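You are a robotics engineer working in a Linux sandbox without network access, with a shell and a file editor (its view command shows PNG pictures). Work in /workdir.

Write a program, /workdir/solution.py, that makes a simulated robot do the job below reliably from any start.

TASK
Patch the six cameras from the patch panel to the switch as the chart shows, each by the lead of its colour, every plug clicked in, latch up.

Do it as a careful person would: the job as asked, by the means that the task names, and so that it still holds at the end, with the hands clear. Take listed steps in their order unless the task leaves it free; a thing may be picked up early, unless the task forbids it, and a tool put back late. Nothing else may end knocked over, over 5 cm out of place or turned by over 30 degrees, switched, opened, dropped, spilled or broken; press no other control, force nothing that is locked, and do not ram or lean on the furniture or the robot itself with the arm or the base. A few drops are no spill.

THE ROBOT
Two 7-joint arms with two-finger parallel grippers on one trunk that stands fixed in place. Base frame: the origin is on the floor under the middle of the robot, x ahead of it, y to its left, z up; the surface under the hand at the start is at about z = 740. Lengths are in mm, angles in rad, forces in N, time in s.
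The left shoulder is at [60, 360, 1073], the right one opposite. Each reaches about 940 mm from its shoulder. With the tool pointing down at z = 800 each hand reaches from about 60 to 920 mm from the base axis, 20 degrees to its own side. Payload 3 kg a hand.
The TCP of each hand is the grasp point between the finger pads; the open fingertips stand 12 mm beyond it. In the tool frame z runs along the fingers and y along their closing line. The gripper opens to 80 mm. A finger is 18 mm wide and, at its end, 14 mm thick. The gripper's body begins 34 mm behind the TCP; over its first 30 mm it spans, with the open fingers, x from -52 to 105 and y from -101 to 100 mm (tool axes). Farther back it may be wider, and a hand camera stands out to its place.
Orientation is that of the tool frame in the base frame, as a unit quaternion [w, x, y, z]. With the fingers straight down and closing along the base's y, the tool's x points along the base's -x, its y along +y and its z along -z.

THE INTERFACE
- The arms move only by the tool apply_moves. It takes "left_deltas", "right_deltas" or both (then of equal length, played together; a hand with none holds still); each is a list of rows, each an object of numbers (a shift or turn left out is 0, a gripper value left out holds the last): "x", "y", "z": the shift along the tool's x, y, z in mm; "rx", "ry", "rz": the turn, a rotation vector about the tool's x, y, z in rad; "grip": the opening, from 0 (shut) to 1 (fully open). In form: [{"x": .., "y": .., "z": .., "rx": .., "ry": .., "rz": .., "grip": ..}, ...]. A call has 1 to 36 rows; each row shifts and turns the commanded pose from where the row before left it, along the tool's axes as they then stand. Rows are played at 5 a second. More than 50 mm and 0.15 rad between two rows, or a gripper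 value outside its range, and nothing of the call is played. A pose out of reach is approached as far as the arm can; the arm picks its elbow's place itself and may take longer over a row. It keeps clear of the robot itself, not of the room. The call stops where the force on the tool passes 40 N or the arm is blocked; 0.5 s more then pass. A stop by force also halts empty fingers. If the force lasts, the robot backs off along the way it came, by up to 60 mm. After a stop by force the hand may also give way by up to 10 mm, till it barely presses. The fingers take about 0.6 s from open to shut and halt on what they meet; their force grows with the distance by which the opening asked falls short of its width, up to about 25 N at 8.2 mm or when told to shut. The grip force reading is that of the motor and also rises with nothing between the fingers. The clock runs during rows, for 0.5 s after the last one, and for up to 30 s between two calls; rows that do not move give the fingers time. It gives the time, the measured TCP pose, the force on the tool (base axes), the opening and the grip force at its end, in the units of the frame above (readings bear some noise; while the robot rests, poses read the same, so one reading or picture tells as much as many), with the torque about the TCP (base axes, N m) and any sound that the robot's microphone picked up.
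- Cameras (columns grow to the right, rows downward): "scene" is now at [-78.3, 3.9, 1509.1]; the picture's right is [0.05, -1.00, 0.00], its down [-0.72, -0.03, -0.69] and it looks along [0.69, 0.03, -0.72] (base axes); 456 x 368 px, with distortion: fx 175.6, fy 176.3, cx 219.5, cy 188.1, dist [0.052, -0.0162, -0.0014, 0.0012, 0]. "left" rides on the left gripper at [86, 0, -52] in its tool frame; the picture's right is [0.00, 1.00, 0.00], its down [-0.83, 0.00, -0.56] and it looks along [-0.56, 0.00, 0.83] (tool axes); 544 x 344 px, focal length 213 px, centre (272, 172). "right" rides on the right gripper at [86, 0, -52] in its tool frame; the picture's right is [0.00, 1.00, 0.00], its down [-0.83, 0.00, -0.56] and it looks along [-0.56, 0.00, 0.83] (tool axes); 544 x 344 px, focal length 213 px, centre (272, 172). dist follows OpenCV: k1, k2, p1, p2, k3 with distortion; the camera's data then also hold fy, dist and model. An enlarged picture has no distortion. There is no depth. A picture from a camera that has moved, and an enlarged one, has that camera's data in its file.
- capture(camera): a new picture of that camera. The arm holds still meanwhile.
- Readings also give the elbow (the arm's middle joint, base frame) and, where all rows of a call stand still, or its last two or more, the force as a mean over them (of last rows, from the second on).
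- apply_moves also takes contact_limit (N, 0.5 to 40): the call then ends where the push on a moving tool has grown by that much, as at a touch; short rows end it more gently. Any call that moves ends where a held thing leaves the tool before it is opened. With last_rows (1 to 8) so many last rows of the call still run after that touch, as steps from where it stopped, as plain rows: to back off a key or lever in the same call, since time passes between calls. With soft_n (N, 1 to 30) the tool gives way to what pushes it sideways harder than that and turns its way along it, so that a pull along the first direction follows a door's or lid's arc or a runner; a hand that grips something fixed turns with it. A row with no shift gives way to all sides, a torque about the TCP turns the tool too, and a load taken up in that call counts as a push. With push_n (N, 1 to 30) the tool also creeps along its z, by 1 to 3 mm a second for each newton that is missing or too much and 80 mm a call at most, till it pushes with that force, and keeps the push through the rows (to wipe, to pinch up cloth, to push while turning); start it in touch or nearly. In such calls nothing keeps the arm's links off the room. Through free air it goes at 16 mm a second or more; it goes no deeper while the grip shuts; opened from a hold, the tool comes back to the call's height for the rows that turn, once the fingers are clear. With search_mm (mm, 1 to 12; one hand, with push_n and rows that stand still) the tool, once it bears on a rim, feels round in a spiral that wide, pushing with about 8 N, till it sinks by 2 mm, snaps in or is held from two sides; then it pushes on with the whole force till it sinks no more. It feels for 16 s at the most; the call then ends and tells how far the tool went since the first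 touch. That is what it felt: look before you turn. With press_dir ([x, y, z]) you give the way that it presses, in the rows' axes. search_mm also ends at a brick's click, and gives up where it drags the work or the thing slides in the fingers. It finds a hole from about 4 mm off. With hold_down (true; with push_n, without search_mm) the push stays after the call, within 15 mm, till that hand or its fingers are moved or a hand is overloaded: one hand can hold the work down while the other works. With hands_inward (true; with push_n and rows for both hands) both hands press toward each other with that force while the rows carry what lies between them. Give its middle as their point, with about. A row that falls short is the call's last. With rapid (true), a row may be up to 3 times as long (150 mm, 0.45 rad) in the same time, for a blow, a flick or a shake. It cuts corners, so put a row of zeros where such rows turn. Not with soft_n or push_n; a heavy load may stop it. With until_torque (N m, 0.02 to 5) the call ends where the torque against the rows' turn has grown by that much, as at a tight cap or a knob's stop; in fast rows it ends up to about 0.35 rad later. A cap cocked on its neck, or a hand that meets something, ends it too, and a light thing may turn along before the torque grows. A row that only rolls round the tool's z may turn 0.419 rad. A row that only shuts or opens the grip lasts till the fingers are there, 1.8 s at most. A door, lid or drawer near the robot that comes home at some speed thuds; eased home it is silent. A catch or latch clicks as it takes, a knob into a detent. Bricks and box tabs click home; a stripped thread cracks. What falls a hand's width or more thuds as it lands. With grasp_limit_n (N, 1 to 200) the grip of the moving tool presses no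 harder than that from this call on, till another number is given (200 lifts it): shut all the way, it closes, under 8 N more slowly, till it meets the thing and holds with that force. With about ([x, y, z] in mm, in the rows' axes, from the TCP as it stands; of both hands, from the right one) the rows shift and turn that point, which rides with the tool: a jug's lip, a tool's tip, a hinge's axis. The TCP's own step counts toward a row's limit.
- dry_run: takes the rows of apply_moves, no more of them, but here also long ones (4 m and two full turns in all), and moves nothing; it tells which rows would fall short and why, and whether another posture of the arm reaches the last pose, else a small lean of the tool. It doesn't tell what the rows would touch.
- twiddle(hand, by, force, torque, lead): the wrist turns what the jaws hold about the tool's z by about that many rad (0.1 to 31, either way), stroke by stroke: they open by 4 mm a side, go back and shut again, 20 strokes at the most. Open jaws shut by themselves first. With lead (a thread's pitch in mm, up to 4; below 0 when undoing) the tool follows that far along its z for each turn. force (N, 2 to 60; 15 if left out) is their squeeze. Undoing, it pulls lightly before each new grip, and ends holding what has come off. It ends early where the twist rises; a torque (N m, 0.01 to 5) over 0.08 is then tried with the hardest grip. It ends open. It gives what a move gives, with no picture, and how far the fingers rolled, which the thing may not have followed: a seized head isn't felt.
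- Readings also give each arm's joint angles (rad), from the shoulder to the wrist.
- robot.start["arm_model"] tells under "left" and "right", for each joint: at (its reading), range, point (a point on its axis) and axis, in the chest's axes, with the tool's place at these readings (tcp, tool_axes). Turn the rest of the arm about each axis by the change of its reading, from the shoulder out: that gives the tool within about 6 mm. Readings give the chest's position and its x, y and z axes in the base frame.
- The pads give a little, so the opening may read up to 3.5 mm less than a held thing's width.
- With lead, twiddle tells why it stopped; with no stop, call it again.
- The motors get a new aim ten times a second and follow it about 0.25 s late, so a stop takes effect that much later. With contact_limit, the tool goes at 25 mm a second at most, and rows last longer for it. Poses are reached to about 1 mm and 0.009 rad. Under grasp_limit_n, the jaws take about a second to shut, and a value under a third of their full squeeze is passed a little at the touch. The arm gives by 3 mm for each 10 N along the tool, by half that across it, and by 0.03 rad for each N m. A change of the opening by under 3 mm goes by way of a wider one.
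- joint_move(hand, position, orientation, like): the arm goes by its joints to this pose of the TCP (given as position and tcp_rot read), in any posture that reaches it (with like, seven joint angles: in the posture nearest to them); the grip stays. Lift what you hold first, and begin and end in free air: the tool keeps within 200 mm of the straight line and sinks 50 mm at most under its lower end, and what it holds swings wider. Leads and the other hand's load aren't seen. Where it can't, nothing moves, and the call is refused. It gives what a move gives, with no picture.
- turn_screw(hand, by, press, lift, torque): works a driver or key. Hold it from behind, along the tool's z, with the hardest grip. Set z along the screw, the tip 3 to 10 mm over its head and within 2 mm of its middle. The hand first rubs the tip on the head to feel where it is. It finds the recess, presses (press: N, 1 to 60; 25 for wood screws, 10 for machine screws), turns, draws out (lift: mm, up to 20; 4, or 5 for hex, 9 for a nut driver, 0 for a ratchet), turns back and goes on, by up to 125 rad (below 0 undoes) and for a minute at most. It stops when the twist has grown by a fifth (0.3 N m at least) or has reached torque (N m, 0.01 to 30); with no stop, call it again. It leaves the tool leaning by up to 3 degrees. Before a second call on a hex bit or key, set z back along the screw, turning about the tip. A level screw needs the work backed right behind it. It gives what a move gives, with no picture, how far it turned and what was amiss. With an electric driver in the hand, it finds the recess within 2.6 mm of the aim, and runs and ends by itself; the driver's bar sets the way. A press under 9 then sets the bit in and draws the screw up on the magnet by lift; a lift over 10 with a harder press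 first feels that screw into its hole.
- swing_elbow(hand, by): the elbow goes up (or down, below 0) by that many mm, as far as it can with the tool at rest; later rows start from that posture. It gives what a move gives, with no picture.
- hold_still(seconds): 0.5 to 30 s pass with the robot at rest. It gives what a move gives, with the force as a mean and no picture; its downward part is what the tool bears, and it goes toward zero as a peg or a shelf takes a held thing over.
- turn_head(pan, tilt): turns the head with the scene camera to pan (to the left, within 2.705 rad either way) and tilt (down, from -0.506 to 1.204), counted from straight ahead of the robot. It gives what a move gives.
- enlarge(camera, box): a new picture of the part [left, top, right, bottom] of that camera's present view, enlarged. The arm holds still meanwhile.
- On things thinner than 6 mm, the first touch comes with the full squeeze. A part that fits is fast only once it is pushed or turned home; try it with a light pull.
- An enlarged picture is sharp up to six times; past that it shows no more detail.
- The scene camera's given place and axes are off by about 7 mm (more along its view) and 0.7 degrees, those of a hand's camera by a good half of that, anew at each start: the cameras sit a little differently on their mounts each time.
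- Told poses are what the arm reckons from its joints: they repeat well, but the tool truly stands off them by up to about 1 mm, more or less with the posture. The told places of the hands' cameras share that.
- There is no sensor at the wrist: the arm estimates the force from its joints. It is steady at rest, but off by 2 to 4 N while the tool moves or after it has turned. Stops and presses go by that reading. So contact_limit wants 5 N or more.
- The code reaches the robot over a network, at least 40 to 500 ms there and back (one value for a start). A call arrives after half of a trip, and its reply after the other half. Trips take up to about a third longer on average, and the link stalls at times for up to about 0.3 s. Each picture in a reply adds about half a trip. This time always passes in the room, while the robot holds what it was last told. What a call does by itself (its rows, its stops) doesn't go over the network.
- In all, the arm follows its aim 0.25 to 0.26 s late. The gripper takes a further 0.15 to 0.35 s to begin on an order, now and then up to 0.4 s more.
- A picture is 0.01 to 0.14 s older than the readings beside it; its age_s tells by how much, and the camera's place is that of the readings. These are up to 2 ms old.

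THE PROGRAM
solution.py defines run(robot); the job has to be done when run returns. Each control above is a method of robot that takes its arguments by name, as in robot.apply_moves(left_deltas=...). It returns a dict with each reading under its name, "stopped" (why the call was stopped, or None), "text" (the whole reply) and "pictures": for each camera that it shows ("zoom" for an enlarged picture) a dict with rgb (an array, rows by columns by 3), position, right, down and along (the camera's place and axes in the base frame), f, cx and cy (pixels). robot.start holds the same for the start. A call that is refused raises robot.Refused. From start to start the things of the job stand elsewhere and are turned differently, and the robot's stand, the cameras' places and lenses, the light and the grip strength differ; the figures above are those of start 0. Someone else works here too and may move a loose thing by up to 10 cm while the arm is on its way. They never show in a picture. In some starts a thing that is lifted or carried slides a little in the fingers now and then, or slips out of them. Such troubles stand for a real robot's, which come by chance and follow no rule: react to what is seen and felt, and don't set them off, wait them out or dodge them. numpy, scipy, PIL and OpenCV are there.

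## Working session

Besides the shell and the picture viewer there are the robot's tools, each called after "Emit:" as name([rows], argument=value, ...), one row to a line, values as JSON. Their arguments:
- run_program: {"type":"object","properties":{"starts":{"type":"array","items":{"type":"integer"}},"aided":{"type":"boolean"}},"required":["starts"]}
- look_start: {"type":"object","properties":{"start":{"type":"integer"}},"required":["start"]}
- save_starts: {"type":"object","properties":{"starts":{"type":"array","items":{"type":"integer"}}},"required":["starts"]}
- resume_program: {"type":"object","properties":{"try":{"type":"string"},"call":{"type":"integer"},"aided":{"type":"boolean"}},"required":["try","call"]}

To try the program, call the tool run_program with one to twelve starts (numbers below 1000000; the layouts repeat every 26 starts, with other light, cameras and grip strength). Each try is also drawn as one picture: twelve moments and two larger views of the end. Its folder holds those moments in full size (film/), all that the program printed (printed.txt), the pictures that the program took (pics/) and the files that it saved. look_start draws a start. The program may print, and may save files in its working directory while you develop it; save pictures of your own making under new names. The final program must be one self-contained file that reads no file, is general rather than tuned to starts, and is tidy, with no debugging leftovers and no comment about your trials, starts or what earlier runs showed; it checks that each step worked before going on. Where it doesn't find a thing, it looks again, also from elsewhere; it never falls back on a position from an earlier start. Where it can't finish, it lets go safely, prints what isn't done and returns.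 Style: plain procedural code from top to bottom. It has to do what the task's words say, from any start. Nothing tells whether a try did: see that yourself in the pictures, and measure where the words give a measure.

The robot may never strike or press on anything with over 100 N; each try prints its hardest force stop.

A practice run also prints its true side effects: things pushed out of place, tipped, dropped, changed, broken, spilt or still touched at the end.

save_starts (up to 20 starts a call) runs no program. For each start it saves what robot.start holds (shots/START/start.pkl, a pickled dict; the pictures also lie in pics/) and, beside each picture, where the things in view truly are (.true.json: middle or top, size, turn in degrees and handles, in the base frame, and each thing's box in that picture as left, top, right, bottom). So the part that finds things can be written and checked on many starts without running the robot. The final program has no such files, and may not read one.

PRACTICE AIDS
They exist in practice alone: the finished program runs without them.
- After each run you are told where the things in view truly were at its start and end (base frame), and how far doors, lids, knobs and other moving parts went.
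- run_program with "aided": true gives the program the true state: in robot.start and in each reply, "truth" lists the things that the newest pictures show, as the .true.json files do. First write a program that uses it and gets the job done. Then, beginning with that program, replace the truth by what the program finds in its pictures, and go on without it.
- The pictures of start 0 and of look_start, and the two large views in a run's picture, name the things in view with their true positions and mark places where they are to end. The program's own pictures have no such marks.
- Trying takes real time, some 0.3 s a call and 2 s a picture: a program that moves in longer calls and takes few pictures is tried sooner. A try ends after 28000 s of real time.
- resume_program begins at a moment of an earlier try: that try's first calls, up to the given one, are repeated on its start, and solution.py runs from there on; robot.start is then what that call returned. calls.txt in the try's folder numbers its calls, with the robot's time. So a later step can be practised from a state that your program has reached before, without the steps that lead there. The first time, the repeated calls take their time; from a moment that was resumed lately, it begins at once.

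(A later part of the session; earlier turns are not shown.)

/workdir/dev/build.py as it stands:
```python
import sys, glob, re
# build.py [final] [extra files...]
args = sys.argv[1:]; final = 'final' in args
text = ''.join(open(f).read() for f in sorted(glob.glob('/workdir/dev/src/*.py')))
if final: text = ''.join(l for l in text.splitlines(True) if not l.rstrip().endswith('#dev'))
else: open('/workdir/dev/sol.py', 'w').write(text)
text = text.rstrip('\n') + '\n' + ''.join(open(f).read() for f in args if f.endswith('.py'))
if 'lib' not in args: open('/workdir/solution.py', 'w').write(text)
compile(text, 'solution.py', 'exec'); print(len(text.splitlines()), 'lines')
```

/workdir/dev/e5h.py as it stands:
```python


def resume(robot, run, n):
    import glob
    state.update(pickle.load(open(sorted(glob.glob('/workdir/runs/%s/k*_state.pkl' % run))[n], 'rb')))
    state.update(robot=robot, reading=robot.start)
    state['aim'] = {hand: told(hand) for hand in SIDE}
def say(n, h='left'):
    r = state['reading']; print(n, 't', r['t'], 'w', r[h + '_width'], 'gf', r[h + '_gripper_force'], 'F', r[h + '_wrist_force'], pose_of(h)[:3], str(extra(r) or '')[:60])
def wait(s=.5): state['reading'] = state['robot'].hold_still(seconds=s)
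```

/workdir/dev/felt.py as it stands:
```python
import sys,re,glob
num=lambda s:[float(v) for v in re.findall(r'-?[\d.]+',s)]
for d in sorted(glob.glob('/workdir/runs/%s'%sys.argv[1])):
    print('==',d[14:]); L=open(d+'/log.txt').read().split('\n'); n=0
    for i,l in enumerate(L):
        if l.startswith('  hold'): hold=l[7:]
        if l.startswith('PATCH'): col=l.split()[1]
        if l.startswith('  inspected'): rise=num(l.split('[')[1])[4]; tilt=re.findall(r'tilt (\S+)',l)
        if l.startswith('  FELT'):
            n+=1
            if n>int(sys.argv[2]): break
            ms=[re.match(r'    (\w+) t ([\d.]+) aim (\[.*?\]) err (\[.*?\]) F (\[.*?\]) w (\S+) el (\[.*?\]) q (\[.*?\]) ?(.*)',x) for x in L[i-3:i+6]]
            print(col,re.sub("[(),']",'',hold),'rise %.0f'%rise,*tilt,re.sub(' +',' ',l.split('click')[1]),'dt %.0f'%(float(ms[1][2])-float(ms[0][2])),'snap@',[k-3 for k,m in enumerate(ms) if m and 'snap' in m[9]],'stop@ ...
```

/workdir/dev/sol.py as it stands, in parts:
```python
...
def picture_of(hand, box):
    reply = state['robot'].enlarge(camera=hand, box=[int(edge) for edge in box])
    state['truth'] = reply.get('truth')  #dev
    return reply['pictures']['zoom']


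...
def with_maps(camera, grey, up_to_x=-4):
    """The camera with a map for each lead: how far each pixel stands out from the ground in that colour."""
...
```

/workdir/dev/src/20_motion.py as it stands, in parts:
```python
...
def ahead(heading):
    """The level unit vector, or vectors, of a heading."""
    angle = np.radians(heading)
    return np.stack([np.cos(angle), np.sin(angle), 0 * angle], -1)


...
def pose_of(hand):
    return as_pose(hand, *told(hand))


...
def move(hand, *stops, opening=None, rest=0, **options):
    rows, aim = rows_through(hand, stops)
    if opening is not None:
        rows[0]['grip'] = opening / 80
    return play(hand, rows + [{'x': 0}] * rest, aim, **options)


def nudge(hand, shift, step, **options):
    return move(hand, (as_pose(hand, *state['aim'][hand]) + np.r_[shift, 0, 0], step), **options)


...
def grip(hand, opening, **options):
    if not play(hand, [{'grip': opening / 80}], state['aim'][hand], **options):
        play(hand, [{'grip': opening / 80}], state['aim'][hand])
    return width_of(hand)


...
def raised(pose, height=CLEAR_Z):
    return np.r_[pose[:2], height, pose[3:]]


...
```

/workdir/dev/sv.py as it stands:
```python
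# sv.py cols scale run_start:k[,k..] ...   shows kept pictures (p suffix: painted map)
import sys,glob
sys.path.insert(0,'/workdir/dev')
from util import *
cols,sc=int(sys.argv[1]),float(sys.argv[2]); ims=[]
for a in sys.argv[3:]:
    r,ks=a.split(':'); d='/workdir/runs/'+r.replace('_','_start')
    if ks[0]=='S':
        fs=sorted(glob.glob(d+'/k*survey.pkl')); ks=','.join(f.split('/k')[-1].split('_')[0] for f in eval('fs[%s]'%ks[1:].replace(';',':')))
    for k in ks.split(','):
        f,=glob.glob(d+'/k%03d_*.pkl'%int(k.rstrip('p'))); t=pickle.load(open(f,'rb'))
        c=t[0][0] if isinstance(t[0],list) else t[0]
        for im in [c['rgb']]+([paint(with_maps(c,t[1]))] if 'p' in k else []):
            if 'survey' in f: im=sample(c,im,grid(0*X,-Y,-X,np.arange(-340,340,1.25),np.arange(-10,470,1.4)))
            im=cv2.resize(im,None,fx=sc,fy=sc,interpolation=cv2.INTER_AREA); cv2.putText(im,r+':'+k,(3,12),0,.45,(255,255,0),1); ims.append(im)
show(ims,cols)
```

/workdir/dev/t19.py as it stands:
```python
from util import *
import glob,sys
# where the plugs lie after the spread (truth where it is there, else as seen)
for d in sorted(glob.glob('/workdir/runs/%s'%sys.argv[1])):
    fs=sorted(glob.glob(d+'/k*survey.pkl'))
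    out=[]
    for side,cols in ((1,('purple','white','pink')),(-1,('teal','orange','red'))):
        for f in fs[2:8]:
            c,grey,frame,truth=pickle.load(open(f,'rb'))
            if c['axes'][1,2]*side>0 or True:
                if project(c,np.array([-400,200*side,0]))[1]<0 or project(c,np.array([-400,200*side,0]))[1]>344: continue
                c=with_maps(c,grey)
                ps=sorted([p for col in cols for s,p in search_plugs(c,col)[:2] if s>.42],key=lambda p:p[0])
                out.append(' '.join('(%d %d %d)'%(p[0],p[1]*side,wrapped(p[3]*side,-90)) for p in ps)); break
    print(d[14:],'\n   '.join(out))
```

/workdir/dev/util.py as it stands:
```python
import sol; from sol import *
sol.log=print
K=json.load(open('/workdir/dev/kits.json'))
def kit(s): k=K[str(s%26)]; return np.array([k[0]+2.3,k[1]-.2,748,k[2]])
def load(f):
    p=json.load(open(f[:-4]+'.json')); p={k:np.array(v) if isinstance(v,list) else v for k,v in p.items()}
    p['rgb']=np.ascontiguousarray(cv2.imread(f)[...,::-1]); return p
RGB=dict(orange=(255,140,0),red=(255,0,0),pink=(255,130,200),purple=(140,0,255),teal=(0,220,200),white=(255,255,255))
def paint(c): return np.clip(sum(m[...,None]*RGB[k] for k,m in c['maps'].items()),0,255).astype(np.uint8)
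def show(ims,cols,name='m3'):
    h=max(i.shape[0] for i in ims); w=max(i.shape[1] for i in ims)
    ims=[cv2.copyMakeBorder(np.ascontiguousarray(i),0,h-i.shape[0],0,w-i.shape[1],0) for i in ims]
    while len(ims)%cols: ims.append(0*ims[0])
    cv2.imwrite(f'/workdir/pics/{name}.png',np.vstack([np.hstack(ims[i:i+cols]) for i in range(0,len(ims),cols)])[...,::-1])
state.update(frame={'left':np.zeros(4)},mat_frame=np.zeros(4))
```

```bash
cd /workdir/dev; python3 story.py '022*' | grep .; python3 t19.py '022*' >/dev/null; grep -h "  seen" ../runs/022_start14/log.txt | head -24 | cut -c1-100
```

```text
022_start11 ste ste sor sor sor sre sre spu spu swh swh swh spi spi | pi4,8@497 | pi8@545 | re2,6@589 | re2@628 LAY | re2@663 SLIP | wh3,11@711 NOTAKE | wh3,11@734 LAY | wh3,11@769 CAUGHT | wh11@808 | or0,7@854 NOPLUG(12.3) | or0,7@900 | or0@952 | te5,12@999 | te5@1045 | pu1,9@1089 | pu9@1130 | CHECK@1174 | END@1237
022_start14 ste ste sor sor sor sre sre spu spu swh swh swh spi spi | pi4,8@480 CAUGHT | pi8@529 NOPLUG(12.4) | pi8@580 LAY | pi8@632 LAY | pi8@670 LAY | pi8@718 NOHOLD LAY | pi8@764 NOHOLD LAY | pi8@799 LAY | pi8@832 LAY | pi8@870 LAY NOCABLE | re2,6@902 NOPLUG(12.4) | re2,6@946 CAUGHT | re2@994 LAY | re2@1029 | wh3,11@1079 CAUGHT | wh11@1123 | or0,7@1170 | or0@1210 LAY | or0@1244 | te5,12@1295 NOTAKE | te5,12@1322 LAY | te5,12@1356 CAUGHT | te5@1397 | pu1,9@1445 CAUGHT | pu9@1487 | CHECK@1532 jack8(2,0.00) | END@1598
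022_start18 ste ste sor sor sre sre spu spu swh swh spi spi | pi4,8@442 | pi8@489 | re2,6@533 | re2@572 LAY | re2@608 | wh3,11@657 | wh11@698 | or0,7@743 | or0@782 LAY | or0@818 | te5,12@870 | te5@916 | pu1,9@964 NOPLUG(12.5) | pu1,9@1007 x | pu9@1058 | CHECK@1103 | END@1168
022_start6 ste ste sor sor sor sre sre spu spu swh swh spi spi | pi4,8@495 CAUGHT | pi8@551 | re2,6@599 CAUGHT | re2@642 LAY | re2@681 | wh3,11@734 | wh11@780 | or0,7@828 | or0@872 LAY | or0@910 | te5,12@964 | te5@1019 | pu1,9@1069 | pu9@1114 | CHECK@1167 | END@1241
022_start8 ste ste sor sor sor sre sre spu spu swh swh spi spi | pi4,8@476 | pi8@530 | re2,6@576 | re2@619 LAY | re2@660 | wh3,11@714 | wh11@759 | or0,7@806 | or0@849 LAY | or0@887 | te5,12@938 LAY | te5,12@978 NOPLUG(12.6) | te5,12@1025 CAUGHT | te5@1092 | pu1,9@1142 | pu9@1187 | CHECK@1235 | END@1310
022_start9 ste ste sor sor sor sre sre spu spu swh swh spi spi | pi4,8@533 | pi8@583 | re2,6@633 | re2@677 LAY | re2@720 | wh3,11@775 | wh11@821 CAUGHT | or0,7@871 | or0@919 LAY | or0@958 | te5,12@1010 NOTAKE | te5,12@1040 LAY | te5,12@1073 | te5@1118 | pu1,9@1174 | pu9@1218 | CHECK@1268 | END@1343
  seen teal 0.69 [-197  -54   90] 0.66 [-240  -54   90] 0.43 [-249 -241 -100] 0.39 [-186 -250  -80]
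  seen teal 0.81 [-439 -176  160] 0.70 [-197  -54   90] 0.46 [-301 -247  -30] 0.44 [-354 -211  140]
  seen teal 0.84 [-388 -157  150] 0.81 [-424 -176  150] 0.48 [-303 -249  -30] 0.46 [-241 -248  -40]
  seen orange 0.69 [-127  -54   90] 0.68 [-169  -54   90] 0.46 [-172 -242  -90] 0.40 [-118 -236  -80
  seen orange 0.71 [-294  -99  130] 0.68 [-127  -56   90] 0.40 [-120 -248  -80] 0.40 [-209 -244  -70
  seen orange 0.78 [-347 -136  140] 0.67 [-127  -54   90] 0.43 [-121 -245  -80] 0.40 [-261 -210  130
  seen orange 0.77 [-347 -136  140] 0.75 [-298 -114  140] 0.43 [-160 -248  -60] 0.40 [-303 -169  130
  seen red 0.68 [-56 -56  80] 0.66 [-99 -56  90] 0.43 [-104 -245  -90] 0.42 [ -58 -248 -100]
  seen red 0.68 [-56 -56  80] 0.67 [-223  -93  130] 0.42 [ -58 -247 -100] 0.40 [ -53 -100  -80]
  seen red 0.68 [-175  -85  130] 0.67 [-223  -93  130] 0.40 [ -69 -244  -70] 0.39 [-120 -245  -60]
  seen purple 0.65 [-195   53  -90] 0.65 [-238   53  -90] 0.43 [-197  232   90] 0.40 [-246  177  100
  seen purple 0.77 [-434  175 -160] 0.66 [-195   53  -90] 0.43 [-309  237   30] 0.41 [-371  200   20
  seen purple 0.80 [-422  175 -150] 0.80 [-388  150 -150] 0.42 [-312  240   30] 0.42 [-379  207   40
  seen white 0.57 [-124   55  -90] 0.50 [-167   55  -90] 0.39 [-127  223   90] 0.33 [-174  118  100]
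  seen white 0.61 [-295   98 -120] 0.56 [-124   56  -90] 0.39 [-127  235   90] 0.33 [-270  144   60]
  seen white 0.62 [-341  136 -140] 0.55 [-124   59  -90] 0.36 [-130  232   90] 0.34 [-268  201   40]
  seen white 0.62 [-294  121 -140] 0.61 [-339  138 -140] 0.33 [-288  141   70] 0.33 [-273  209   50]
  seen pink 0.75 [-56  53 -90] 0.73 [-97  53 -90] 0.45 [-49 235  80] 0.42 [-103  102  100]
  seen pink 0.77 [-220   92 -130] 0.75 [-56  55 -90] 0.44 [-49 235  80] 0.41 [-62 118 100]
  seen pink 0.79 [-170   81 -120] 0.78 [-220   92 -130] 0.44 [-74 235  70] 0.41 [-123  235   60]
  seen pink 0.80 [-170   81 -120] 0.77 [-220   92 -130] 0.45 [-74 235  70] 0.41 [-130  243   80]
  seen pink 0.77 [-220   90 -110] 0.47 [-60 234  70] 0.44 [-100  170   90] 0.42 [-137  234   40]
  seen pink 0.44 [-154 -106  -30] 0.43 [-155   22   30] 0.41 [-143  -98  -10]
  seen pink 0.48 [-113   45 -150] 0.44 [-125   51 -170] 0.44 [-154 -106  -30] 0.43 [-155   22   30]
```

```bash
cd /workdir/dev; python3 seg.py 022_14 150 182 f | cut -c1-130; awk '$2>160 && $2<182' ../runs/022_start14/calls.txt | tr '\n' ' '; python3 seg.py 022_14 518 530 f | cut -c1-170; grep -h -B3 CAUGHT ../runs/022_start{6,8,9,11}/log.txt | grep " t " | sed -E 's/ el \[.*\] q \[[^]]*\]//' | tr -s ' ' | cut -c1-170 | head -15
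```

```text
 r 151.8 [-170 -88 13 90 -0] F[-2 -0 1] w 13.7
 r 153.1 [-170 -88 13 90 -0] F[-1 -0 1] w 3.6
 r 155.7 [-318 -159 25 137 0] F[-1 2 -0] w 3.6
 r 157.1 [-318 -159 6 137 0] F[-2 1 0] w 3.6
 r 158.3 [-318 -159 6 137 0] F[-3 1 0] w 25.6
 r 159.7 [-307 -148 6 137 0] F[-2 0 -1] w 55.6
 r 161.3 [-308 -148 24 137 -0] F[-1 1 0] w 55.6
 r 162.6 [-308 -148 24 137 -0] F[-1 2 0] w 69.7
 r 164.0 [-308 -148 100 137 -0] F[1 1 1] w 69.7
 r 166.4 [-250 -0 300 90 -22] F[0 -0 3] w 69.7
 seen orange 0.71 [-294 -99 130] 0.68 [-127 -56 90] 0.40 [-120 -248 -80] 0.40 [-209 -244 -70]
SPREAD orange t 166.4
 r 169.7 [-258 -89 125 130 -0] F[0 0 0] w 69.7
 r 171.3 [-312 -134 125 130 0] F[0 1 1] w 69.7
 inspected orange [-291.4 -100.7 -2.6 124. -5.4 0. ] fit 0.79 guess [-294.3 -99.8 130. ]
 cable 12 [10 11 12 13 14 15 6 7 8 9 10] [-253.7 -157.1 2.5 124. ]
 r 174.8 [-254 -157 100 124 0] F[-1 0 2] w 13.7
 r 176.2 [-254 -157 35 124 0] F[-1 0 1] w 13.7
 r 178.2 [-254 -157 13 124 0] F[-1 0 1] w 13.7
 r 179.4 [-254 -157 13 124 0] F[-1 0 1] w 3.6
 r 180.8 [-292 -184 25 137 -0] F[0 0 -0] w 3.6
93 161.3 s apply_moves 94 162.6 s apply_moves 95 164.0 s apply_moves 96 166.4 s apply_moves 97 166.5 s enlarge 98 169.7 s apply_moves 99 169.8 s enlarge 100 171.3 s apply_moves 101 171.4 s enlarge 102 174.8 s apply_moves 103 176.2 s apply_moves 104 178.2 s apply_moves 105 179.4 s apply_moves 106 180.8 s apply_moves  l 519.1 [-32 80 46 0 8] err[20 0 1 0 -0] F[1 0 0] w 12.4 ['the left : [11.9, -0.1, 1.1]', 'heard: snap', 'stop 1: it sank| is n
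 l 520.7 [-17 80 47 0 8] err[5 0 0 0 0] F[0 0 0] w 12.4 ["stop 5: CONTACT'"]
 FELT left yaw 0 click True off [ 3.3 0.1 0.8 0.2 -0.5] pulled 0.0 w 12.4
 l 521.5 [-12 80 47 0 8] F[0 0 0] w 12.4
 DONE width 12.4 12.4 at jack True
 l 522.8 [-12 80 47 0 8] F[0 1 1] w 13.3
 l 524.3 [-12 80 64 0 8] err[0 -0 -8 -0 0] F[-4 -4 9] w 12.2 ["stop 4: CONTACT'"]
 l 526.3 [-12 80 64 0 8] err[-1 0 -3 -0 -1] F[2 0 2] w 0.0
 CAUGHT
 l 527.5 [-12 80 63 0 7] err[-0 0 -2 -0 -0] F[-0 -1 0] w 70.0
 l 528.8 [-12 80 100 0 7] F[2 -1 -0] w 70.0
PATCH pink [8] t 528.8
 left t 544.7 aim [-12.8 80.3 47.3 0.4 7.5] err [ 0.1 0.1 0. 0.5 -0.4] F [0.3, 0.1, -0.4] w 13.2 
 left t 546.3 aim [-12.7 80.4 64. 0.9 7.1] err [ 0.2 -0.3 -8.1 -0.2 0.4] F [0.7, 0.3, 3.5] w 12.5 ["stopped in row 4 (left hand): the force on the tool changed by as much
 left t 548.2 aim [-12.7 80.4 64. 0.9 7.1] err [-0.4 0.3 -4.7 0.3 -0.2] F [-0.1, -0.8, 0.3] w 0.0 
 right t 636.0 aim [-17. 3.7 64. 0.1 7.9] err [ -0.3 -0.2 -14.7 -0. -0. ] F [-0.6, -0.9, 3.9] w 13.2 ["stopped in row 4 (right hand): the force on the tool changed by as 
 right t 637.6 aim [-17. 3.7 64. 0.1 7.9] err [ 0.4 -0.4 -8.4 -0. 0.1] F [0.3, 0.8, 1.2] w 8.9 ["stopped in row 5 (right hand): the force on the tool changed by as much a
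 right t 639.1 aim [-16.9 3.7 64. 0.1 7.9] err [ 0.6 -0.2 -4.1 -0.1 -0.3] F [-0.1, 1.2, -0.4] w 0.0 ['stopped in row 3 (right hand): the held thing left the tool; the com
 right t 1084.9 aim [ -14.4 -164. 64. -0.9 6. ] err [ -0.5 -0.1 -14.8 0.1 -0. ] F [1.2, -0.7, 1.6] w 13.3 ["stopped in row 4 (right hand): the force on the tool changed b
 right t 1086.6 aim [ -14.5 -164. 64. -0.9 6. ] err [ -0.2 0.2 -11.2 0.2 -0.2] F [-0.8, -0.3, -0.7] w 13.3 ["stopped in row 4 (right hand): the force on the tool changed 
 right t 1088.2 aim [ -14.4 -164. 64. -0.9 6. ] err [ 0.3 1.8 -3.1 0. 0.1] F [-0.1, -1.0, 1.3] w 9.2 ['stopped in row 4 (right hand): the held thing left the tool; the co
 right t 864.6 aim [ -11.4 -135.6 64. 180.4 -7.7] err [ -0. 0. -13.6 -0.1 -0.1] F [-0.7, 1.0, 4.5] w 13.4 ["stopped in row 4 (right hand): the force on the tool changed b
 right t 866.3 aim [ -11.5 -135.6 64. 180.4 -7.7] err [ 0.5 0. -7.3 -0.1 -0.3] F [-0.2, 0.2, 3.9] w 10.2 ["stopped in row 4 (right hand): the force on the tool changed by
 right t 868.0 aim [ -11.4 -135.6 64. 180.5 -7.7] err [-0.6 0.6 -4.1 0.5 0.6] F [0.2, 0.3, -0.6] w 1.0 ['stopped in row 3 (right hand): the held thing left the tool; the 
 left t 802.5 aim [-14.9 108. 45.4 0.3 8. ] err [ 0. 0. 0. -0. 0.] F [-0.1, -0.3, -0.1] w 13.2 
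 left t 804.1 aim [-14.9 108. 64. 0.3 8. ] err [ 0.6 -0.7 -8.7 -0.1 0.2] F [-1.1, 1.0, 5.9] w 12.5 ["stopped in row 5 (left hand): the force on the tool changed by as muc
 left t 805.8 aim [-14.9 108. 64. 0.3 8. ] err [-1.1 0.2 -4.1 -0.1 -0.5] F [1.0, 0.1, 0.7] w 0.0 
```

```bash
cd /workdir/dev; sed -n 90,91p ../runs/022_start14/calls.txt; cat > e5.py <<'E'
def run(robot):
    resume(robot, '022_start14', 0)
    h = 'right'
    def pic(): picture_of(h, [152, 60, 392, 260])
    end = pose_of(h); across = ahead(end[3] + 90); room = -30 * across
    pic()
    grip(h, 12); pic()
    grip(h, 26); pic(); wait(3); pic()
    nudge(h, room / 4, 8, opening=41, rest=2); pic()
    nudge(h, room / 4, 8, opening=56, rest=2); pic(); wait(3); pic()
    nudge(h, 6 * Z, 4); pic()
    nudge(h, 12 * Z, 4); pic()
E
python3 build.py e5h.py e5.py; cat > pm.py <<'E'
import sys,glob
from util import *
fs=sorted(glob.glob('/workdir/runs/%s/pics/*zoom.png'%sys.argv[1].replace('_','_start')))
show([cv2.resize(cv2.imread(f)[...,::-1],None,fx=float(sys.argv[3]),fy=float(sys.argv[3]),interpolation=cv2.INTER_AREA) for f in fs],int(sys.argv[2]))
E
```

```text
90 157.1 s apply_moves
91 158.3 s apply_moves
1136 lines
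```

Emit:
resume_program(try="022_start14", call=90)

```text
start 14: the program ran to its end; ended at 173 s after 17 calls; force stops 0; side effects: none; picture: runs/023_start14/film.png
truly, at the start (base frame, mm): orange patch lead middle [601.0, -264.0, 751.0]; first orange patch plug middle [584.0, -121.0, 753.0], turned -2.0 degrees; second orange patch plug middle [626.0, -123.0, 753.0], turned -2.0 degrees; purple patch lead middle [543.0, 125.0, 751.0]; first purple patch plug middle [518.0, -16.0, 753.0], turned 178.0 degrees; second purple patch plug middle [560.0, -17.0, 753.0], turned 178.0 degrees; red patch lead middle [671.0, -266.0, 751.0]; first red patch plug middle [654.0, -124.0, 753.0], turned -2.0 degrees; second red patch plug middle [696.0, -125.0, 753.0], turned -2.0 degrees; white patch lead middle [613.0, 123.0, 751.0]; first white patch plug middle [588.0, -18.0, 753.0], turned 178.0 degrees; second white patch plug middle [630.0, -20.0, 753.0], turned 178.0 degrees; pink patch lead middle [684.0, 120.0, 751.0]; first pink patch plug middle [658.0, -20.0, 753.0], turned 178.0 degrees; second pink patch plug middle [700.0, -22.0, 753.0], turned 178.0 degrees; teal patch lead middle [531.0, -261.0, 751.0]
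truly, at the end (base frame, mm): orange patch lead middle [570.0, -279.0, 750.0]; first orange patch plug middle [427.0, -186.0, 745.0], turned 44.0 degrees; second orange patch plug middle [626.0, -123.0, 753.0], turned -2.0 degrees; purple patch lead middle [544.0, 125.0, 751.0]; first purple patch plug middle [518.0, -16.0, 753.0], turned 178.0 degrees; second purple patch plug middle [560.0, -17.0, 753.0], turned 178.0 degrees; red patch lead middle [671.0, -266.0, 751.0]; first red patch plug middle [654.0, -124.0, 753.0], turned -2.0 degrees; second red patch plug middle [696.0, -125.0, 753.0], turned -2.0 degrees; white patch lead middle [613.0, 123.0, 751.0]; first white patch plug middle [588.0, -18.0, 753.0], turned 178.0 degrees; second white patch plug middle [630.0, -20.0, 753.0], turned 178.0 degrees; pink patch lead middle [684.0, 120.0, 751.0]; first pink patch plug middle [658.0, -20.0, 753.0], turned 178.0 degrees; second pink patch plug middle [700.0, -22.0, 753.0], turned 178.0 degrees; teal patch lead middle [455.0, -307.0, 747.0]
```

```bash
cd /workdir/dev; python3 pm.py 023_14 3 .95
```

```text
(no output)
```

View /workdir/pics/m3.png

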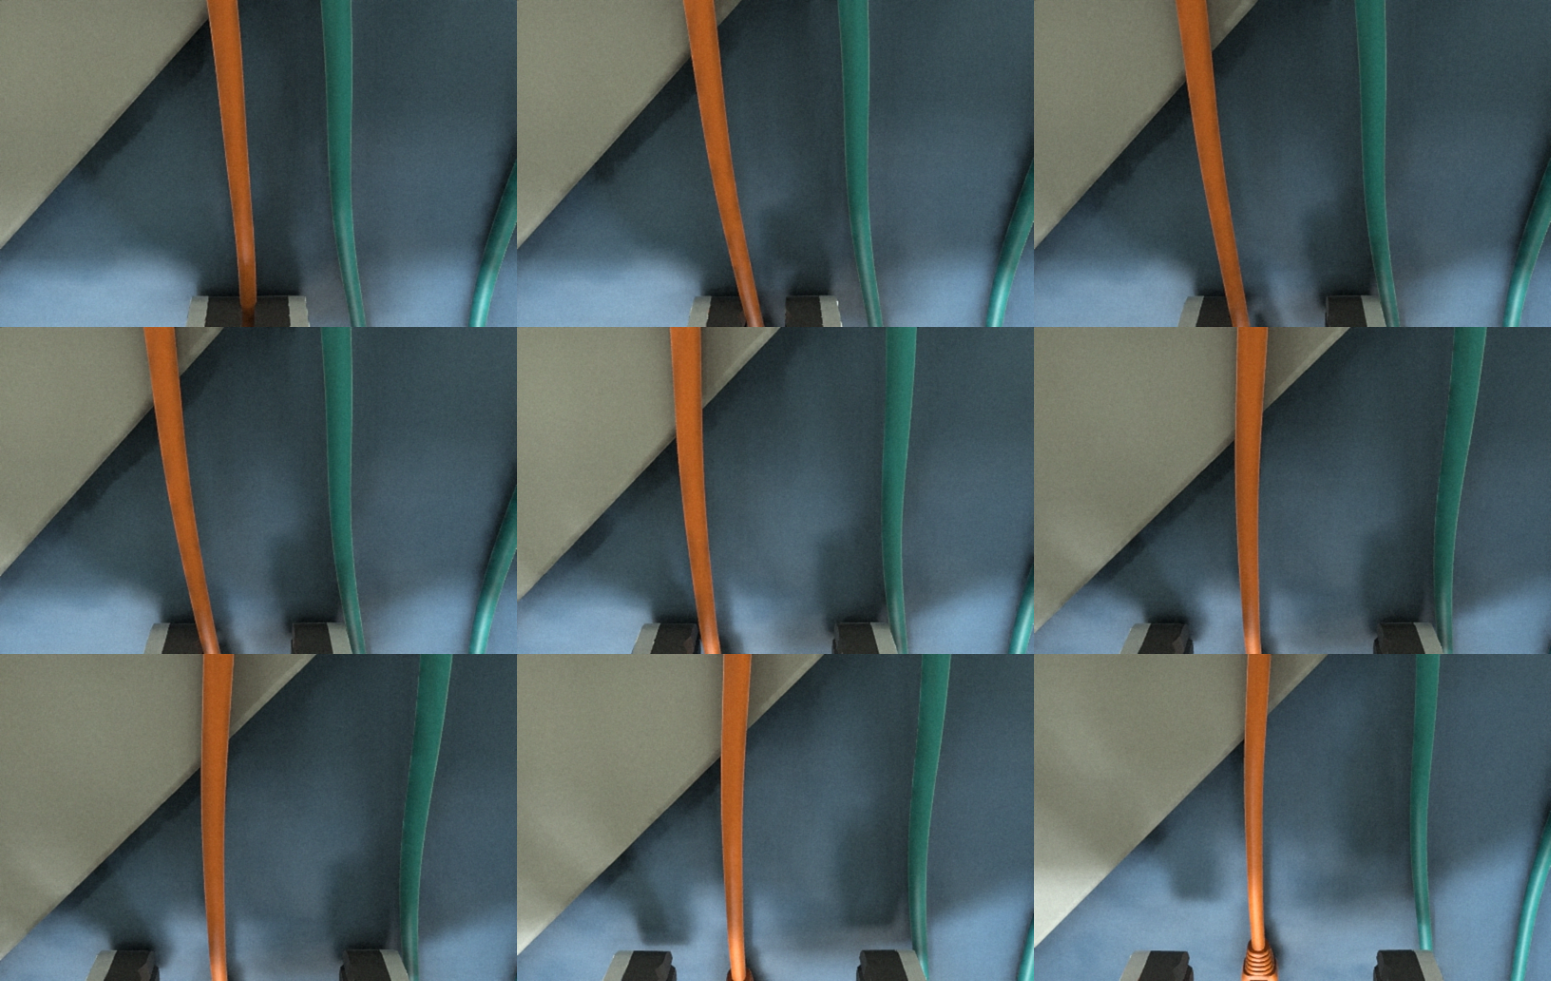

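```bash
cd /workdir/dev; cat > e5.py <<'E'
def run(robot):
    resume(robot, '022_start14', 0)
    h = 'right'
    def pic(): picture_of(h, [182, 170, 362, 344])
    end = pose_of(h); across = ahead(end[3] + 90); room = -30 * across
    pic()
    move(h, (raised(end, -8 + 12.6), 3)); say('low', h)
    pic()
    grip(h, 26); pic()
    nudge(h, room / 2, 8, opening=56, rest=2); pic()
    nudge(h, 18 * Z, 4)
E
python3 build.py e5h.py e5.py
```

```text
1135 lines
```

Emit:
resume_program(try="022_start14", call=90)

```text
start 14: the program ran to its end; ended at 163 s after 8 calls; force stops 0; side effects: none; picture: runs/024_start14/film.png
truly, at the start (base frame, mm): orange patch lead middle [601.0, -264.0, 751.0]; first orange patch plug middle [584.0, -121.0, 753.0], turned -2.0 degrees; second orange patch plug middle [626.0, -123.0, 753.0], turned -2.0 degrees; purple patch lead middle [543.0, 125.0, 751.0]; first purple patch plug middle [518.0, -16.0, 753.0], turned 178.0 degrees; second purple patch plug middle [560.0, -17.0, 753.0], turned 178.0 degrees; red patch lead middle [671.0, -266.0, 751.0]; first red patch plug middle [654.0, -124.0, 753.0], turned -2.0 degrees; second red patch plug middle [696.0, -125.0, 753.0], turned -2.0 degrees; white patch lead middle [613.0, 123.0, 751.0]; first white patch plug middle [588.0, -18.0, 753.0], turned 178.0 degrees; second white patch plug middle [630.0, -20.0, 753.0], turned 178.0 degrees; pink patch lead middle [684.0, 120.0, 751.0]; first pink patch plug middle [658.0, -20.0, 753.0], turned 178.0 degrees; second pink patch plug middle [700.0, -22.0, 753.0], turned 178.0 degrees; teal patch lead middle [531.0, -261.0, 751.0]
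truly, at the end (base frame, mm): orange patch lead middle [564.0, -281.0, 750.0]; first orange patch plug middle [406.0, -198.0, 745.0], turned 47.0 degrees; second orange patch plug middle [626.0, -123.0, 753.0], turned -2.0 degrees; purple patch lead middle [544.0, 125.0, 751.0]; first purple patch plug middle [518.0, -16.0, 753.0], turned 178.0 degrees; second purple patch plug middle [560.0, -17.0, 753.0], turned 178.0 degrees; red patch lead middle [671.0, -266.0, 751.0]; first red patch plug middle [654.0, -124.0, 753.0], turned -2.0 degrees; second red patch plug middle [696.0, -125.0, 753.0], turned -2.0 degrees; white patch lead middle [613.0, 123.0, 751.0]; first white patch plug middle [588.0, -18.0, 753.0], turned 178.0 degrees; second white patch plug middle [630.0, -20.0, 753.0], turned 178.0 degrees; pink patch lead middle [684.0, 120.0, 751.0]; first pink patch plug middle [658.0, -20.0, 753.0], turned 178.0 degrees; second pink patch plug middle [700.0, -22.0, 753.0], turned 178.0 degrees; teal patch lead middle [454.0, -307.0, 747.0]
low t 158.1 w 3.6 gf 32.9 F [-3.3, 1.8, 0.4] [-317.7 -158.7    5.2]
```

```bash
cd /workdir/dev; python3 pm.py 024_14 4 1
```

```text
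(no output)
```

View /workdir/pics/m3.png

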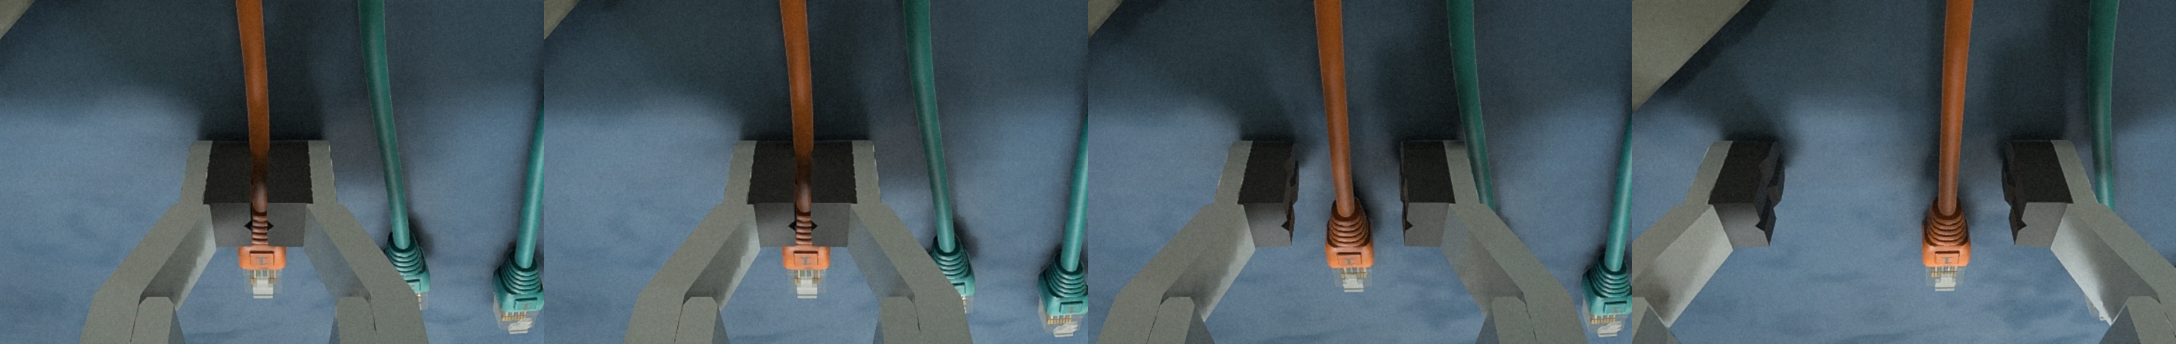

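```bash
cd /workdir/dev; python3 seg.py 022_14 535 600 f | cut -c1-170; python3 seg.py 022_14 600 902 s | grep -E "inspected|crowding" | cut -c1-62 | paste - -; python3 - <<'E'
import glob,subprocess
ks=[f.split('/k')[-1][:3] for f in sorted(glob.glob('/workdir/runs/022_start14/k*inspect_pink.pkl'))][3:12]
print(ks)
subprocess.run(['python3','sv.py','4','.65','022_14:S23;26','022_14:'+','.join(ks)])
E
```

```text
 l 536.4 [-200 400 250 -0 -0] F[2 -0 3] w 70.0
 hold ('right', 0, 8) jack 8
 r 541.0 [-249 117 125 -110 -0] F[4 -5 3] w 70.0
 r 542.7 [-183 93 125 -110 -0] F[2 -5 4] w 70.0
 inspected pink [-218.4 90.4 5.4 -109.3 0. 0. ] fit 0.87 guess [-220.8 90.6 -110. ]
 crowding 0.00
 r 545.7 [-218 92 100 -109 8] F[3 -5 4] w 22.3
 r 547.2 [-218 92 36 -109 8] F[4 -4 3] w 22.3
 r 549.2 [-218 92 14 -109 8] F[-0 -1 1] w 22.3
 r 550.4 [-218 92 14 -109 8] F[0 -1 1] w 12.6
 r 555.6 [-41 -52 100 -0 8] F[-2 3 -2] w 12.4
 FAILED to plug in width 12.6 12.4 at jack False
 r 559.6 [-218 92 100 -109 8] F[-0 -0 -0] w 12.6
 r 563.6 [-218 92 17 -109 8] F[2 -0 3] w 12.4
 r 564.9 [-218 92 17 -109 8] F[0 1 2] w 25.6
 r 566.5 [-218 92 35 -109 8] F[1 -1 -1] w 25.6
 r 568.5 [-218 91 35 -109 8] F[1 -1 0] w 70.0
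 r 569.9 [-218 91 100 -109 8] F[1 -1 -0] w 70.0
 r 573.5 [-200 -400 250 0 -0] F[-3 3 -4] w 70.2
 unwound right 577.1 [-0.007, -0.07, -0.216, 2.351, -0.019, 0.855, -0.176] []
 l 580.1 [-200 -20 200 -0 30] F[3 -2 -0] w 79.9
 FOLLOW [0.2 0.1 0. 0.1] 0.95
PATCH pink [8] t 580.1
 l 590.1 [-250 -0 300 -90 -22] F[3 -2 2] w 79.9
 seen pink 0.44 [-154 -106 -30] 0.43 [-155 22 30] 0.41 [-143 -98 -10]
 l 592.7 [-190 150 300 -90 -22] F[2 0 1] w 79.9
 seen pink 0.48 [-113 45 -150] 0.44 [-125 51 -170] 0.44 [-154 -106 -30] 0.43 [-155 22 30]
 l 596.8 [-200 400 250 0 0] F[-2 -1 -0] w 79.9
 inspected pink [-162.2 -202.6 8.7 -144.8 0. -42.1] fit 0.54 g	 crowding 0.57
 inspected pink [-148.3 -59.7 8. -130.8 0. -57. ] fit 0.58 gue	 crowding 0.00
 inspected pink [-191.4 -142.9 11. -135.5 -17. -27.1] fit 0.71	 crowding 0.47
 inspected pink [-109.1 14.8 12.1 -91.5 -11. -30. ] fit 0.70 g	 crowding 0.00
 inspected pink [-114.4 10.8 10.6 -89. -8.1 -30. ] fit 0.67 gu	 crowding 0.00
 inspected pink [-143.8 10.3 9.5 -112.3 -12. -42. ] fit 0.73 g	 crowding 0.00
 inspected pink [-164.6 6.2 7.3 -126.7 0. -51. ] fit 0.64 gues	 crowding 0.00
 inspected pink [-173.7 7.9 8. -133. 0. -54.1] fit 0.63 guess 	 crowding 0.00
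['046', '052', '055', '060', '063', '066', '069', '072', '075']
```

View /workdir/pics/m3.png

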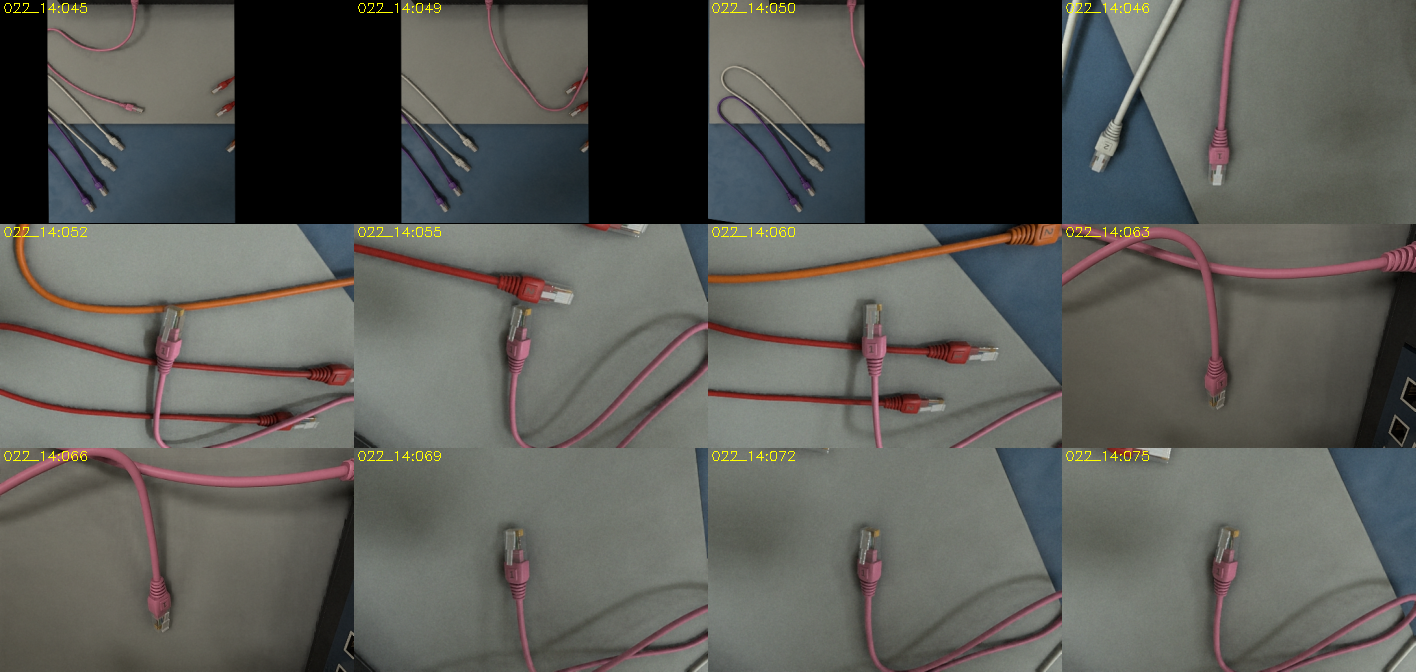

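```bash
cd /workdir/dev; cat slides.py moved.py | head -40; grep -h -i "held\|in hand" ../runs/01[345]_*/log.txt | grep -v "two sides" | grep -v "left the tool" | cut -c1-140 | awk 'NR%12==0' | head -12; for r in 016_1 016_130; do python3 seg.py $r 0 2000 s | grep -B7 -A4 "FAILED to plug" | grep -v "seen\|hold\|crowd"| cut -c1-130; done
```

```text
import sys,re,glob,collections,numpy as np
num=lambda s:[float(v) for v in re.findall(r'-?[\d.]+',s)]
T=collections.defaultdict(list)
for d in sorted(glob.glob('/workdir/runs/%s'%sys.argv[1])):
    out=[]; ws=None
    for l in open(d+'/log.txt'):
        if l.startswith('  inspected'):
            ws=[]; v=num(l.split('[')[1].split(']')[0]); t=re.findall(r'dyaw (\S+) tilt (\S+)',l)
            if t and abs(float(t[0][0]))<3 and v[2]<7 and float(l.split('fit')[1].split()[0])>.5:
                dist=(-255-v[0])/max(-np.cos(np.radians(v[3])),.1); T[max(int(dist//15*15),-30)].append((int(t[0][1]),v[4]))
        m=re.match(r'    (\w+) t ([\d.]+) aim (\[.*?\]) err (\[.*?\]) F (\[.*?\]) w (\S+)',l)
        if m and ws is not None and 9<float(m[6])<13.2: ws.append(float(m[6]))
        if l.startswith('  FELT') and ws:
            off=num(l.split('[')[1].split(']')[0]); ch=round(10*(ws[2]-ws[0]))
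            out.append('%d%s'%(ch,'' if 'True' in l else '~' if off[0]>-3 and float(l.split('pulled')[1].split()[0])<2.5 else 'X')); ws=None
    print(d[14:],' '.join(out))
if len(sys.argv)>2:
  for k in sorted(T): a=np.array(T[k]); print(k,len(a),'true %.1f (%d..%d)'%(a[:,0].mean(),a[:,0].min(),a[:,0].max()),'est err %.1f sd %.1f'%((a[:,1]-a[:,0]).mean(),(a[:,1]-a[:,0]).std()))
import pickle,glob,sys,numpy as np,re
for d in sorted(glob.glob('/workdir/runs/%s*'%sys.argv[1])):
    last={}; n=0; names=set()
    for f in sorted(glob.glob(d+'/k*survey.pkl')+glob.glob(d+'/k*inspect*.pkl')):
        for t in pickle.load(open(f,'rb'))[3] or []:
            p=np.array(t['centre']); q=last.get(t['name']); names.add(t['name'])
            if q is not None and abs(q[0][2]-786)<2 and 'plug' in t['name'] and np.linalg.norm(p-q[0])>2 and n<3: print(d[14:],t['name'],q[1],f.split('/')[-1],p-q[0]); n+=1
            last[t['name']]=p,f.split('/')[-1]
  held match 0.35 (0, 15)
  held match 0.59 (6, 20)
  held match 0.35 (0, 8)
  held match 0.60 (0, 9)
  held match 0.87 (5, 20)
  held match 0.65 (0, 13)
  held match 0.23 (6, 14)
  held match 0.34 (0, 13)
  held match 0.81 (0, 7)
   kept k137_held
   kept k038_held
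   kept k166_held
 inspected teal [-416.7 -172. -3.4 152.2 -5. 0. ] fit 0.72 guess [-419.8 -172.3 150. ]
 FELT left yaw -180 click False off [-12.8 -2.7 -0.2 0.5 0.2] pulled 4.5 w 12.5
 FELT left yaw -180 click False off [-8.2 -0.3 -8.7 0.6 0.2] pulled 5.3 w 12.5
 FELT left yaw -180 click False off [-10.3 0.3 -6.1 -0. 0.6] pulled 2.2 w 12.5
 FELT left yaw -180 click False off [-7.3 1.3 -8.5 -0.6 0.5] pulled 0.1 w 12.5
 FAILED to plug in; width 12.5
 in jack teal 5 [2. 1. 1.] -0.54
PATCH teal [5] t 940.0
 inspected purple [-421.8 174.4 -3.8 -154.5 -4. 0. ] fit 0.69 guess [-424.4 174.4 -160. ] TRUE err [-0.9 0.6 -0.8] dyaw 0.4 tilt 0
 FELT right yaw 180 click False off [ 5.5 0.2 3.4 -0.1 1.9] pulled 4.8 w 12.2
 FELT right yaw 180 click False off [ 1.1 -0.2 -0.8 0.2 0.7] pulled 5.4 w 12.2
 FELT right yaw 180 click False off [ 5.6 -0.6 2.6 -0. 1.2] pulled 4.9 w 12.2
 FELT right yaw 180 click False off [-3.6 -8.8 -5.8 0.3 0.1] pulled -0.0 w 12.2
 FAILED to plug in; width 12.2
 in jack purple 9 [ 2. -1. -1.] -0.55
PATCH purple [9] t 1098.6
```

```bash
cd /workdir/dev; python3 seg.py 022_11 719 731 f | cut -c1-150; python3 seg.py 022_14 1306 1318 f | cut -c1-150;  python3 seg.py 022_9 1024 1036 f | cut -c1-150; python3 seg.py 022_8 940 978 s | cut -c1-120; python3 seg.py 022_18 1007 1058 s | cut -c1-120;  python3 -c "
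import json,numpy as np; K=np.array(list(json.load(open('kits.json')).values())); print(K.min(0),K.max(0))"; python3 felt.py '022*' | tail -12
```

```text
 l 720.4 [-280 93 125 -150 0] F[-0 0 -0] w 69.5
 inspected white [-301.8 122.2 9.4 -151.5 16. 39. ] fit 0.61 guess [-311. 115.4 -150. ]
 crowding 0.02
 l 723.5 [-300 123 100 -152 16] F[-0 -1 -1] w 21.6
 l 724.7 [-300 123 41 -152 16] F[-2 1 0] w 21.6
 l 726.7 [-299 123 19 -152 16] F[2 -0 0] w 21.6
 l 727.9 [-299 124 18 -151 16] F[2 -0 0] w 0.0
 FAILED to take; width 0.0
 l 729.1 [-299 124 18 -152 16] F[2 -1 -0] w 26.0
 l 730.7 [-299 124 36 -152 16] F[0 -1 -1] w 26.0
 r 1308.0 [-368 -136 125 150 15] F[-3 3 -4] w 69.8
 r 1309.7 [-403 -196 125 150 15] F[-4 4 -4] w 69.8
 inspected teal [-396.4 -160.6 -3.4 150. -2.4 0. ] fit 0.73 guess [-398.6 -158.7 150. ]
 crowding 0.03
 r 1312.7 [-394 -162 100 150 13] F[-2 4 -4] w 21.4
 r 1314.1 [-394 -162 28 150 13] F[-3 4 -4] w 21.4
 r 1316.2 [-394 -162 6 150 13] err[0 0 4 0 -0] F[-0 -0 1] w 21.4 ["stop 7: CONTACT'"]
 FAILED to take; width 21.4
 r 1317.5 [-394 -161 11 150 13] F[-0 1 0] w 25.6
 r 1024.4 [-367 -136 125 150 15] F[-2 2 1] w 69.4
 r 1026.4 [-402 -197 125 150 15] F[-3 3 0] w 69.4
 inspected teal [-395.8 -158.9 -1.5 148.5 -2.3 0. ] fit 0.75 guess [-397.1 -158.8 150. ]
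 crowding 0.00
 r 1030.0 [-394 -160 100 148 13] F[-2 2 0] w 21.8
 r 1031.6 [-394 -160 29 148 13] F[-2 1 1] w 21.8
 r 1033.4 [-394 -160 7 148 13] err[0 -0 6 -0 -0] F[-0 1 2] w 21.8 ["stop 5: CONTACT'"]
 FAILED to take; width 21.8
 r 1034.6 [-394 -160 13 148 13] F[1 3 -0] w 25.6
 seen teal 0.84 [-421 -175 150] 0.84 [-398 -157 150] 0.48 [-244 -250 -40] 0.47 [-309 -246 -30]
 hold ('right', 0, 15) jack 12
 inspected teal [-397.9 -156.9 -1.9 148.5 -2.3 0. ] fit 0.76 guess [-398.6 -157.2 150. ]
 crowding 0.07
 cable 11 [8 6 3 3 4 5 6 7 8 9] [-355. -182.4 -2.4 148.5]
PATCH teal [5, 12] t 977.6
 FOLLOW [ 0.3 0.1 0. -0.1] 0.99
PATCH purple [1, 9] t 1007.4
 seen purple 0.81 [-421 163 -150] 0.72 [-383 148 -140] 0.44 [-307 248 50] 0.42 [-295 245 30]
 hold ('left', 0, 8) jack 1
 inspected purple [-381.2 148.6 0.4 -138.4 -2.2 12. ] fit 0.74 guess [-383.5 148.7 -140. ]
 crowding 0.01
 FELT left yaw 0 click False off [ 2. 0.4 3. -0.1 -0.6] pulled 2.0 w 12.5
 DONE width 12.5 12.5 at jack True
PATCH purple [9] t 1057.7
[ 734.8  -137.6    -2.67] [794.4   82.1    2.22]
== 022_start11Traceback (most recent call last):
  File "/workdir/dev/felt.py", line 11, in <module>
    if n>int(sys.argv[2]): break
             ~~~~~~~~^^^
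IndexError: list index out of range
```

```bash
cd /workdir/dev; python3 - <<'E'
import glob,subprocess
ks=[f.split('/k')[-1][:3] for f in sorted(glob.glob('/workdir/runs/022_start11/k*inspect_white.pkl'))]
print(ks)
from util import *
ims=[]
for k in ks[3:5]:
    cams,grey,frame,truth,guess=pickle.load(open(glob.glob('/workdir/runs/022_start11/k%s*'%k)[0],'rb'))
    for c in cams: c=with_maps(c,grey); ims+=[c['rgb'],paint(c)]
show([cv2.resize(i,None,fx=.7,fy=.7) for i in ims],4)
E
python3 seg.py 022_11 734 800 s | cut -c1-120
```

```text
['031', '033', '035', '061', '064', '067', '070']
 seen white 0.60 [-310 115 -150] 0.48 [-314 129 60] 0.41 [-270 150 50] 0.36 [-258 147 30]
 hold ('left', 0, 8) jack 3
 inspected white [-303.2 121.3 8.2 -151.5 13. 39. ] fit 0.60 guess [-311. 115.4 -150. ]
 crowding 0.03
 cable 11 [12 12 10 7 6 5 6 7 8 9] [-253.5 156.8 3.9 -139.5]
PATCH white [3, 11] t 768.6
 seen white 0.62 [-295 70 -140] 0.57 [-318 118 -130] 0.32 [-264 175 40] 0.32 [-118 226 60]
 hold ('left', 0, 8) jack 3
 inspected white [-295.7 71.6 -2.2 -137.7 -5.8 -2.9] fit 0.64 guess [-295.9 70.1 -140. ]
 crowding 0.00
```

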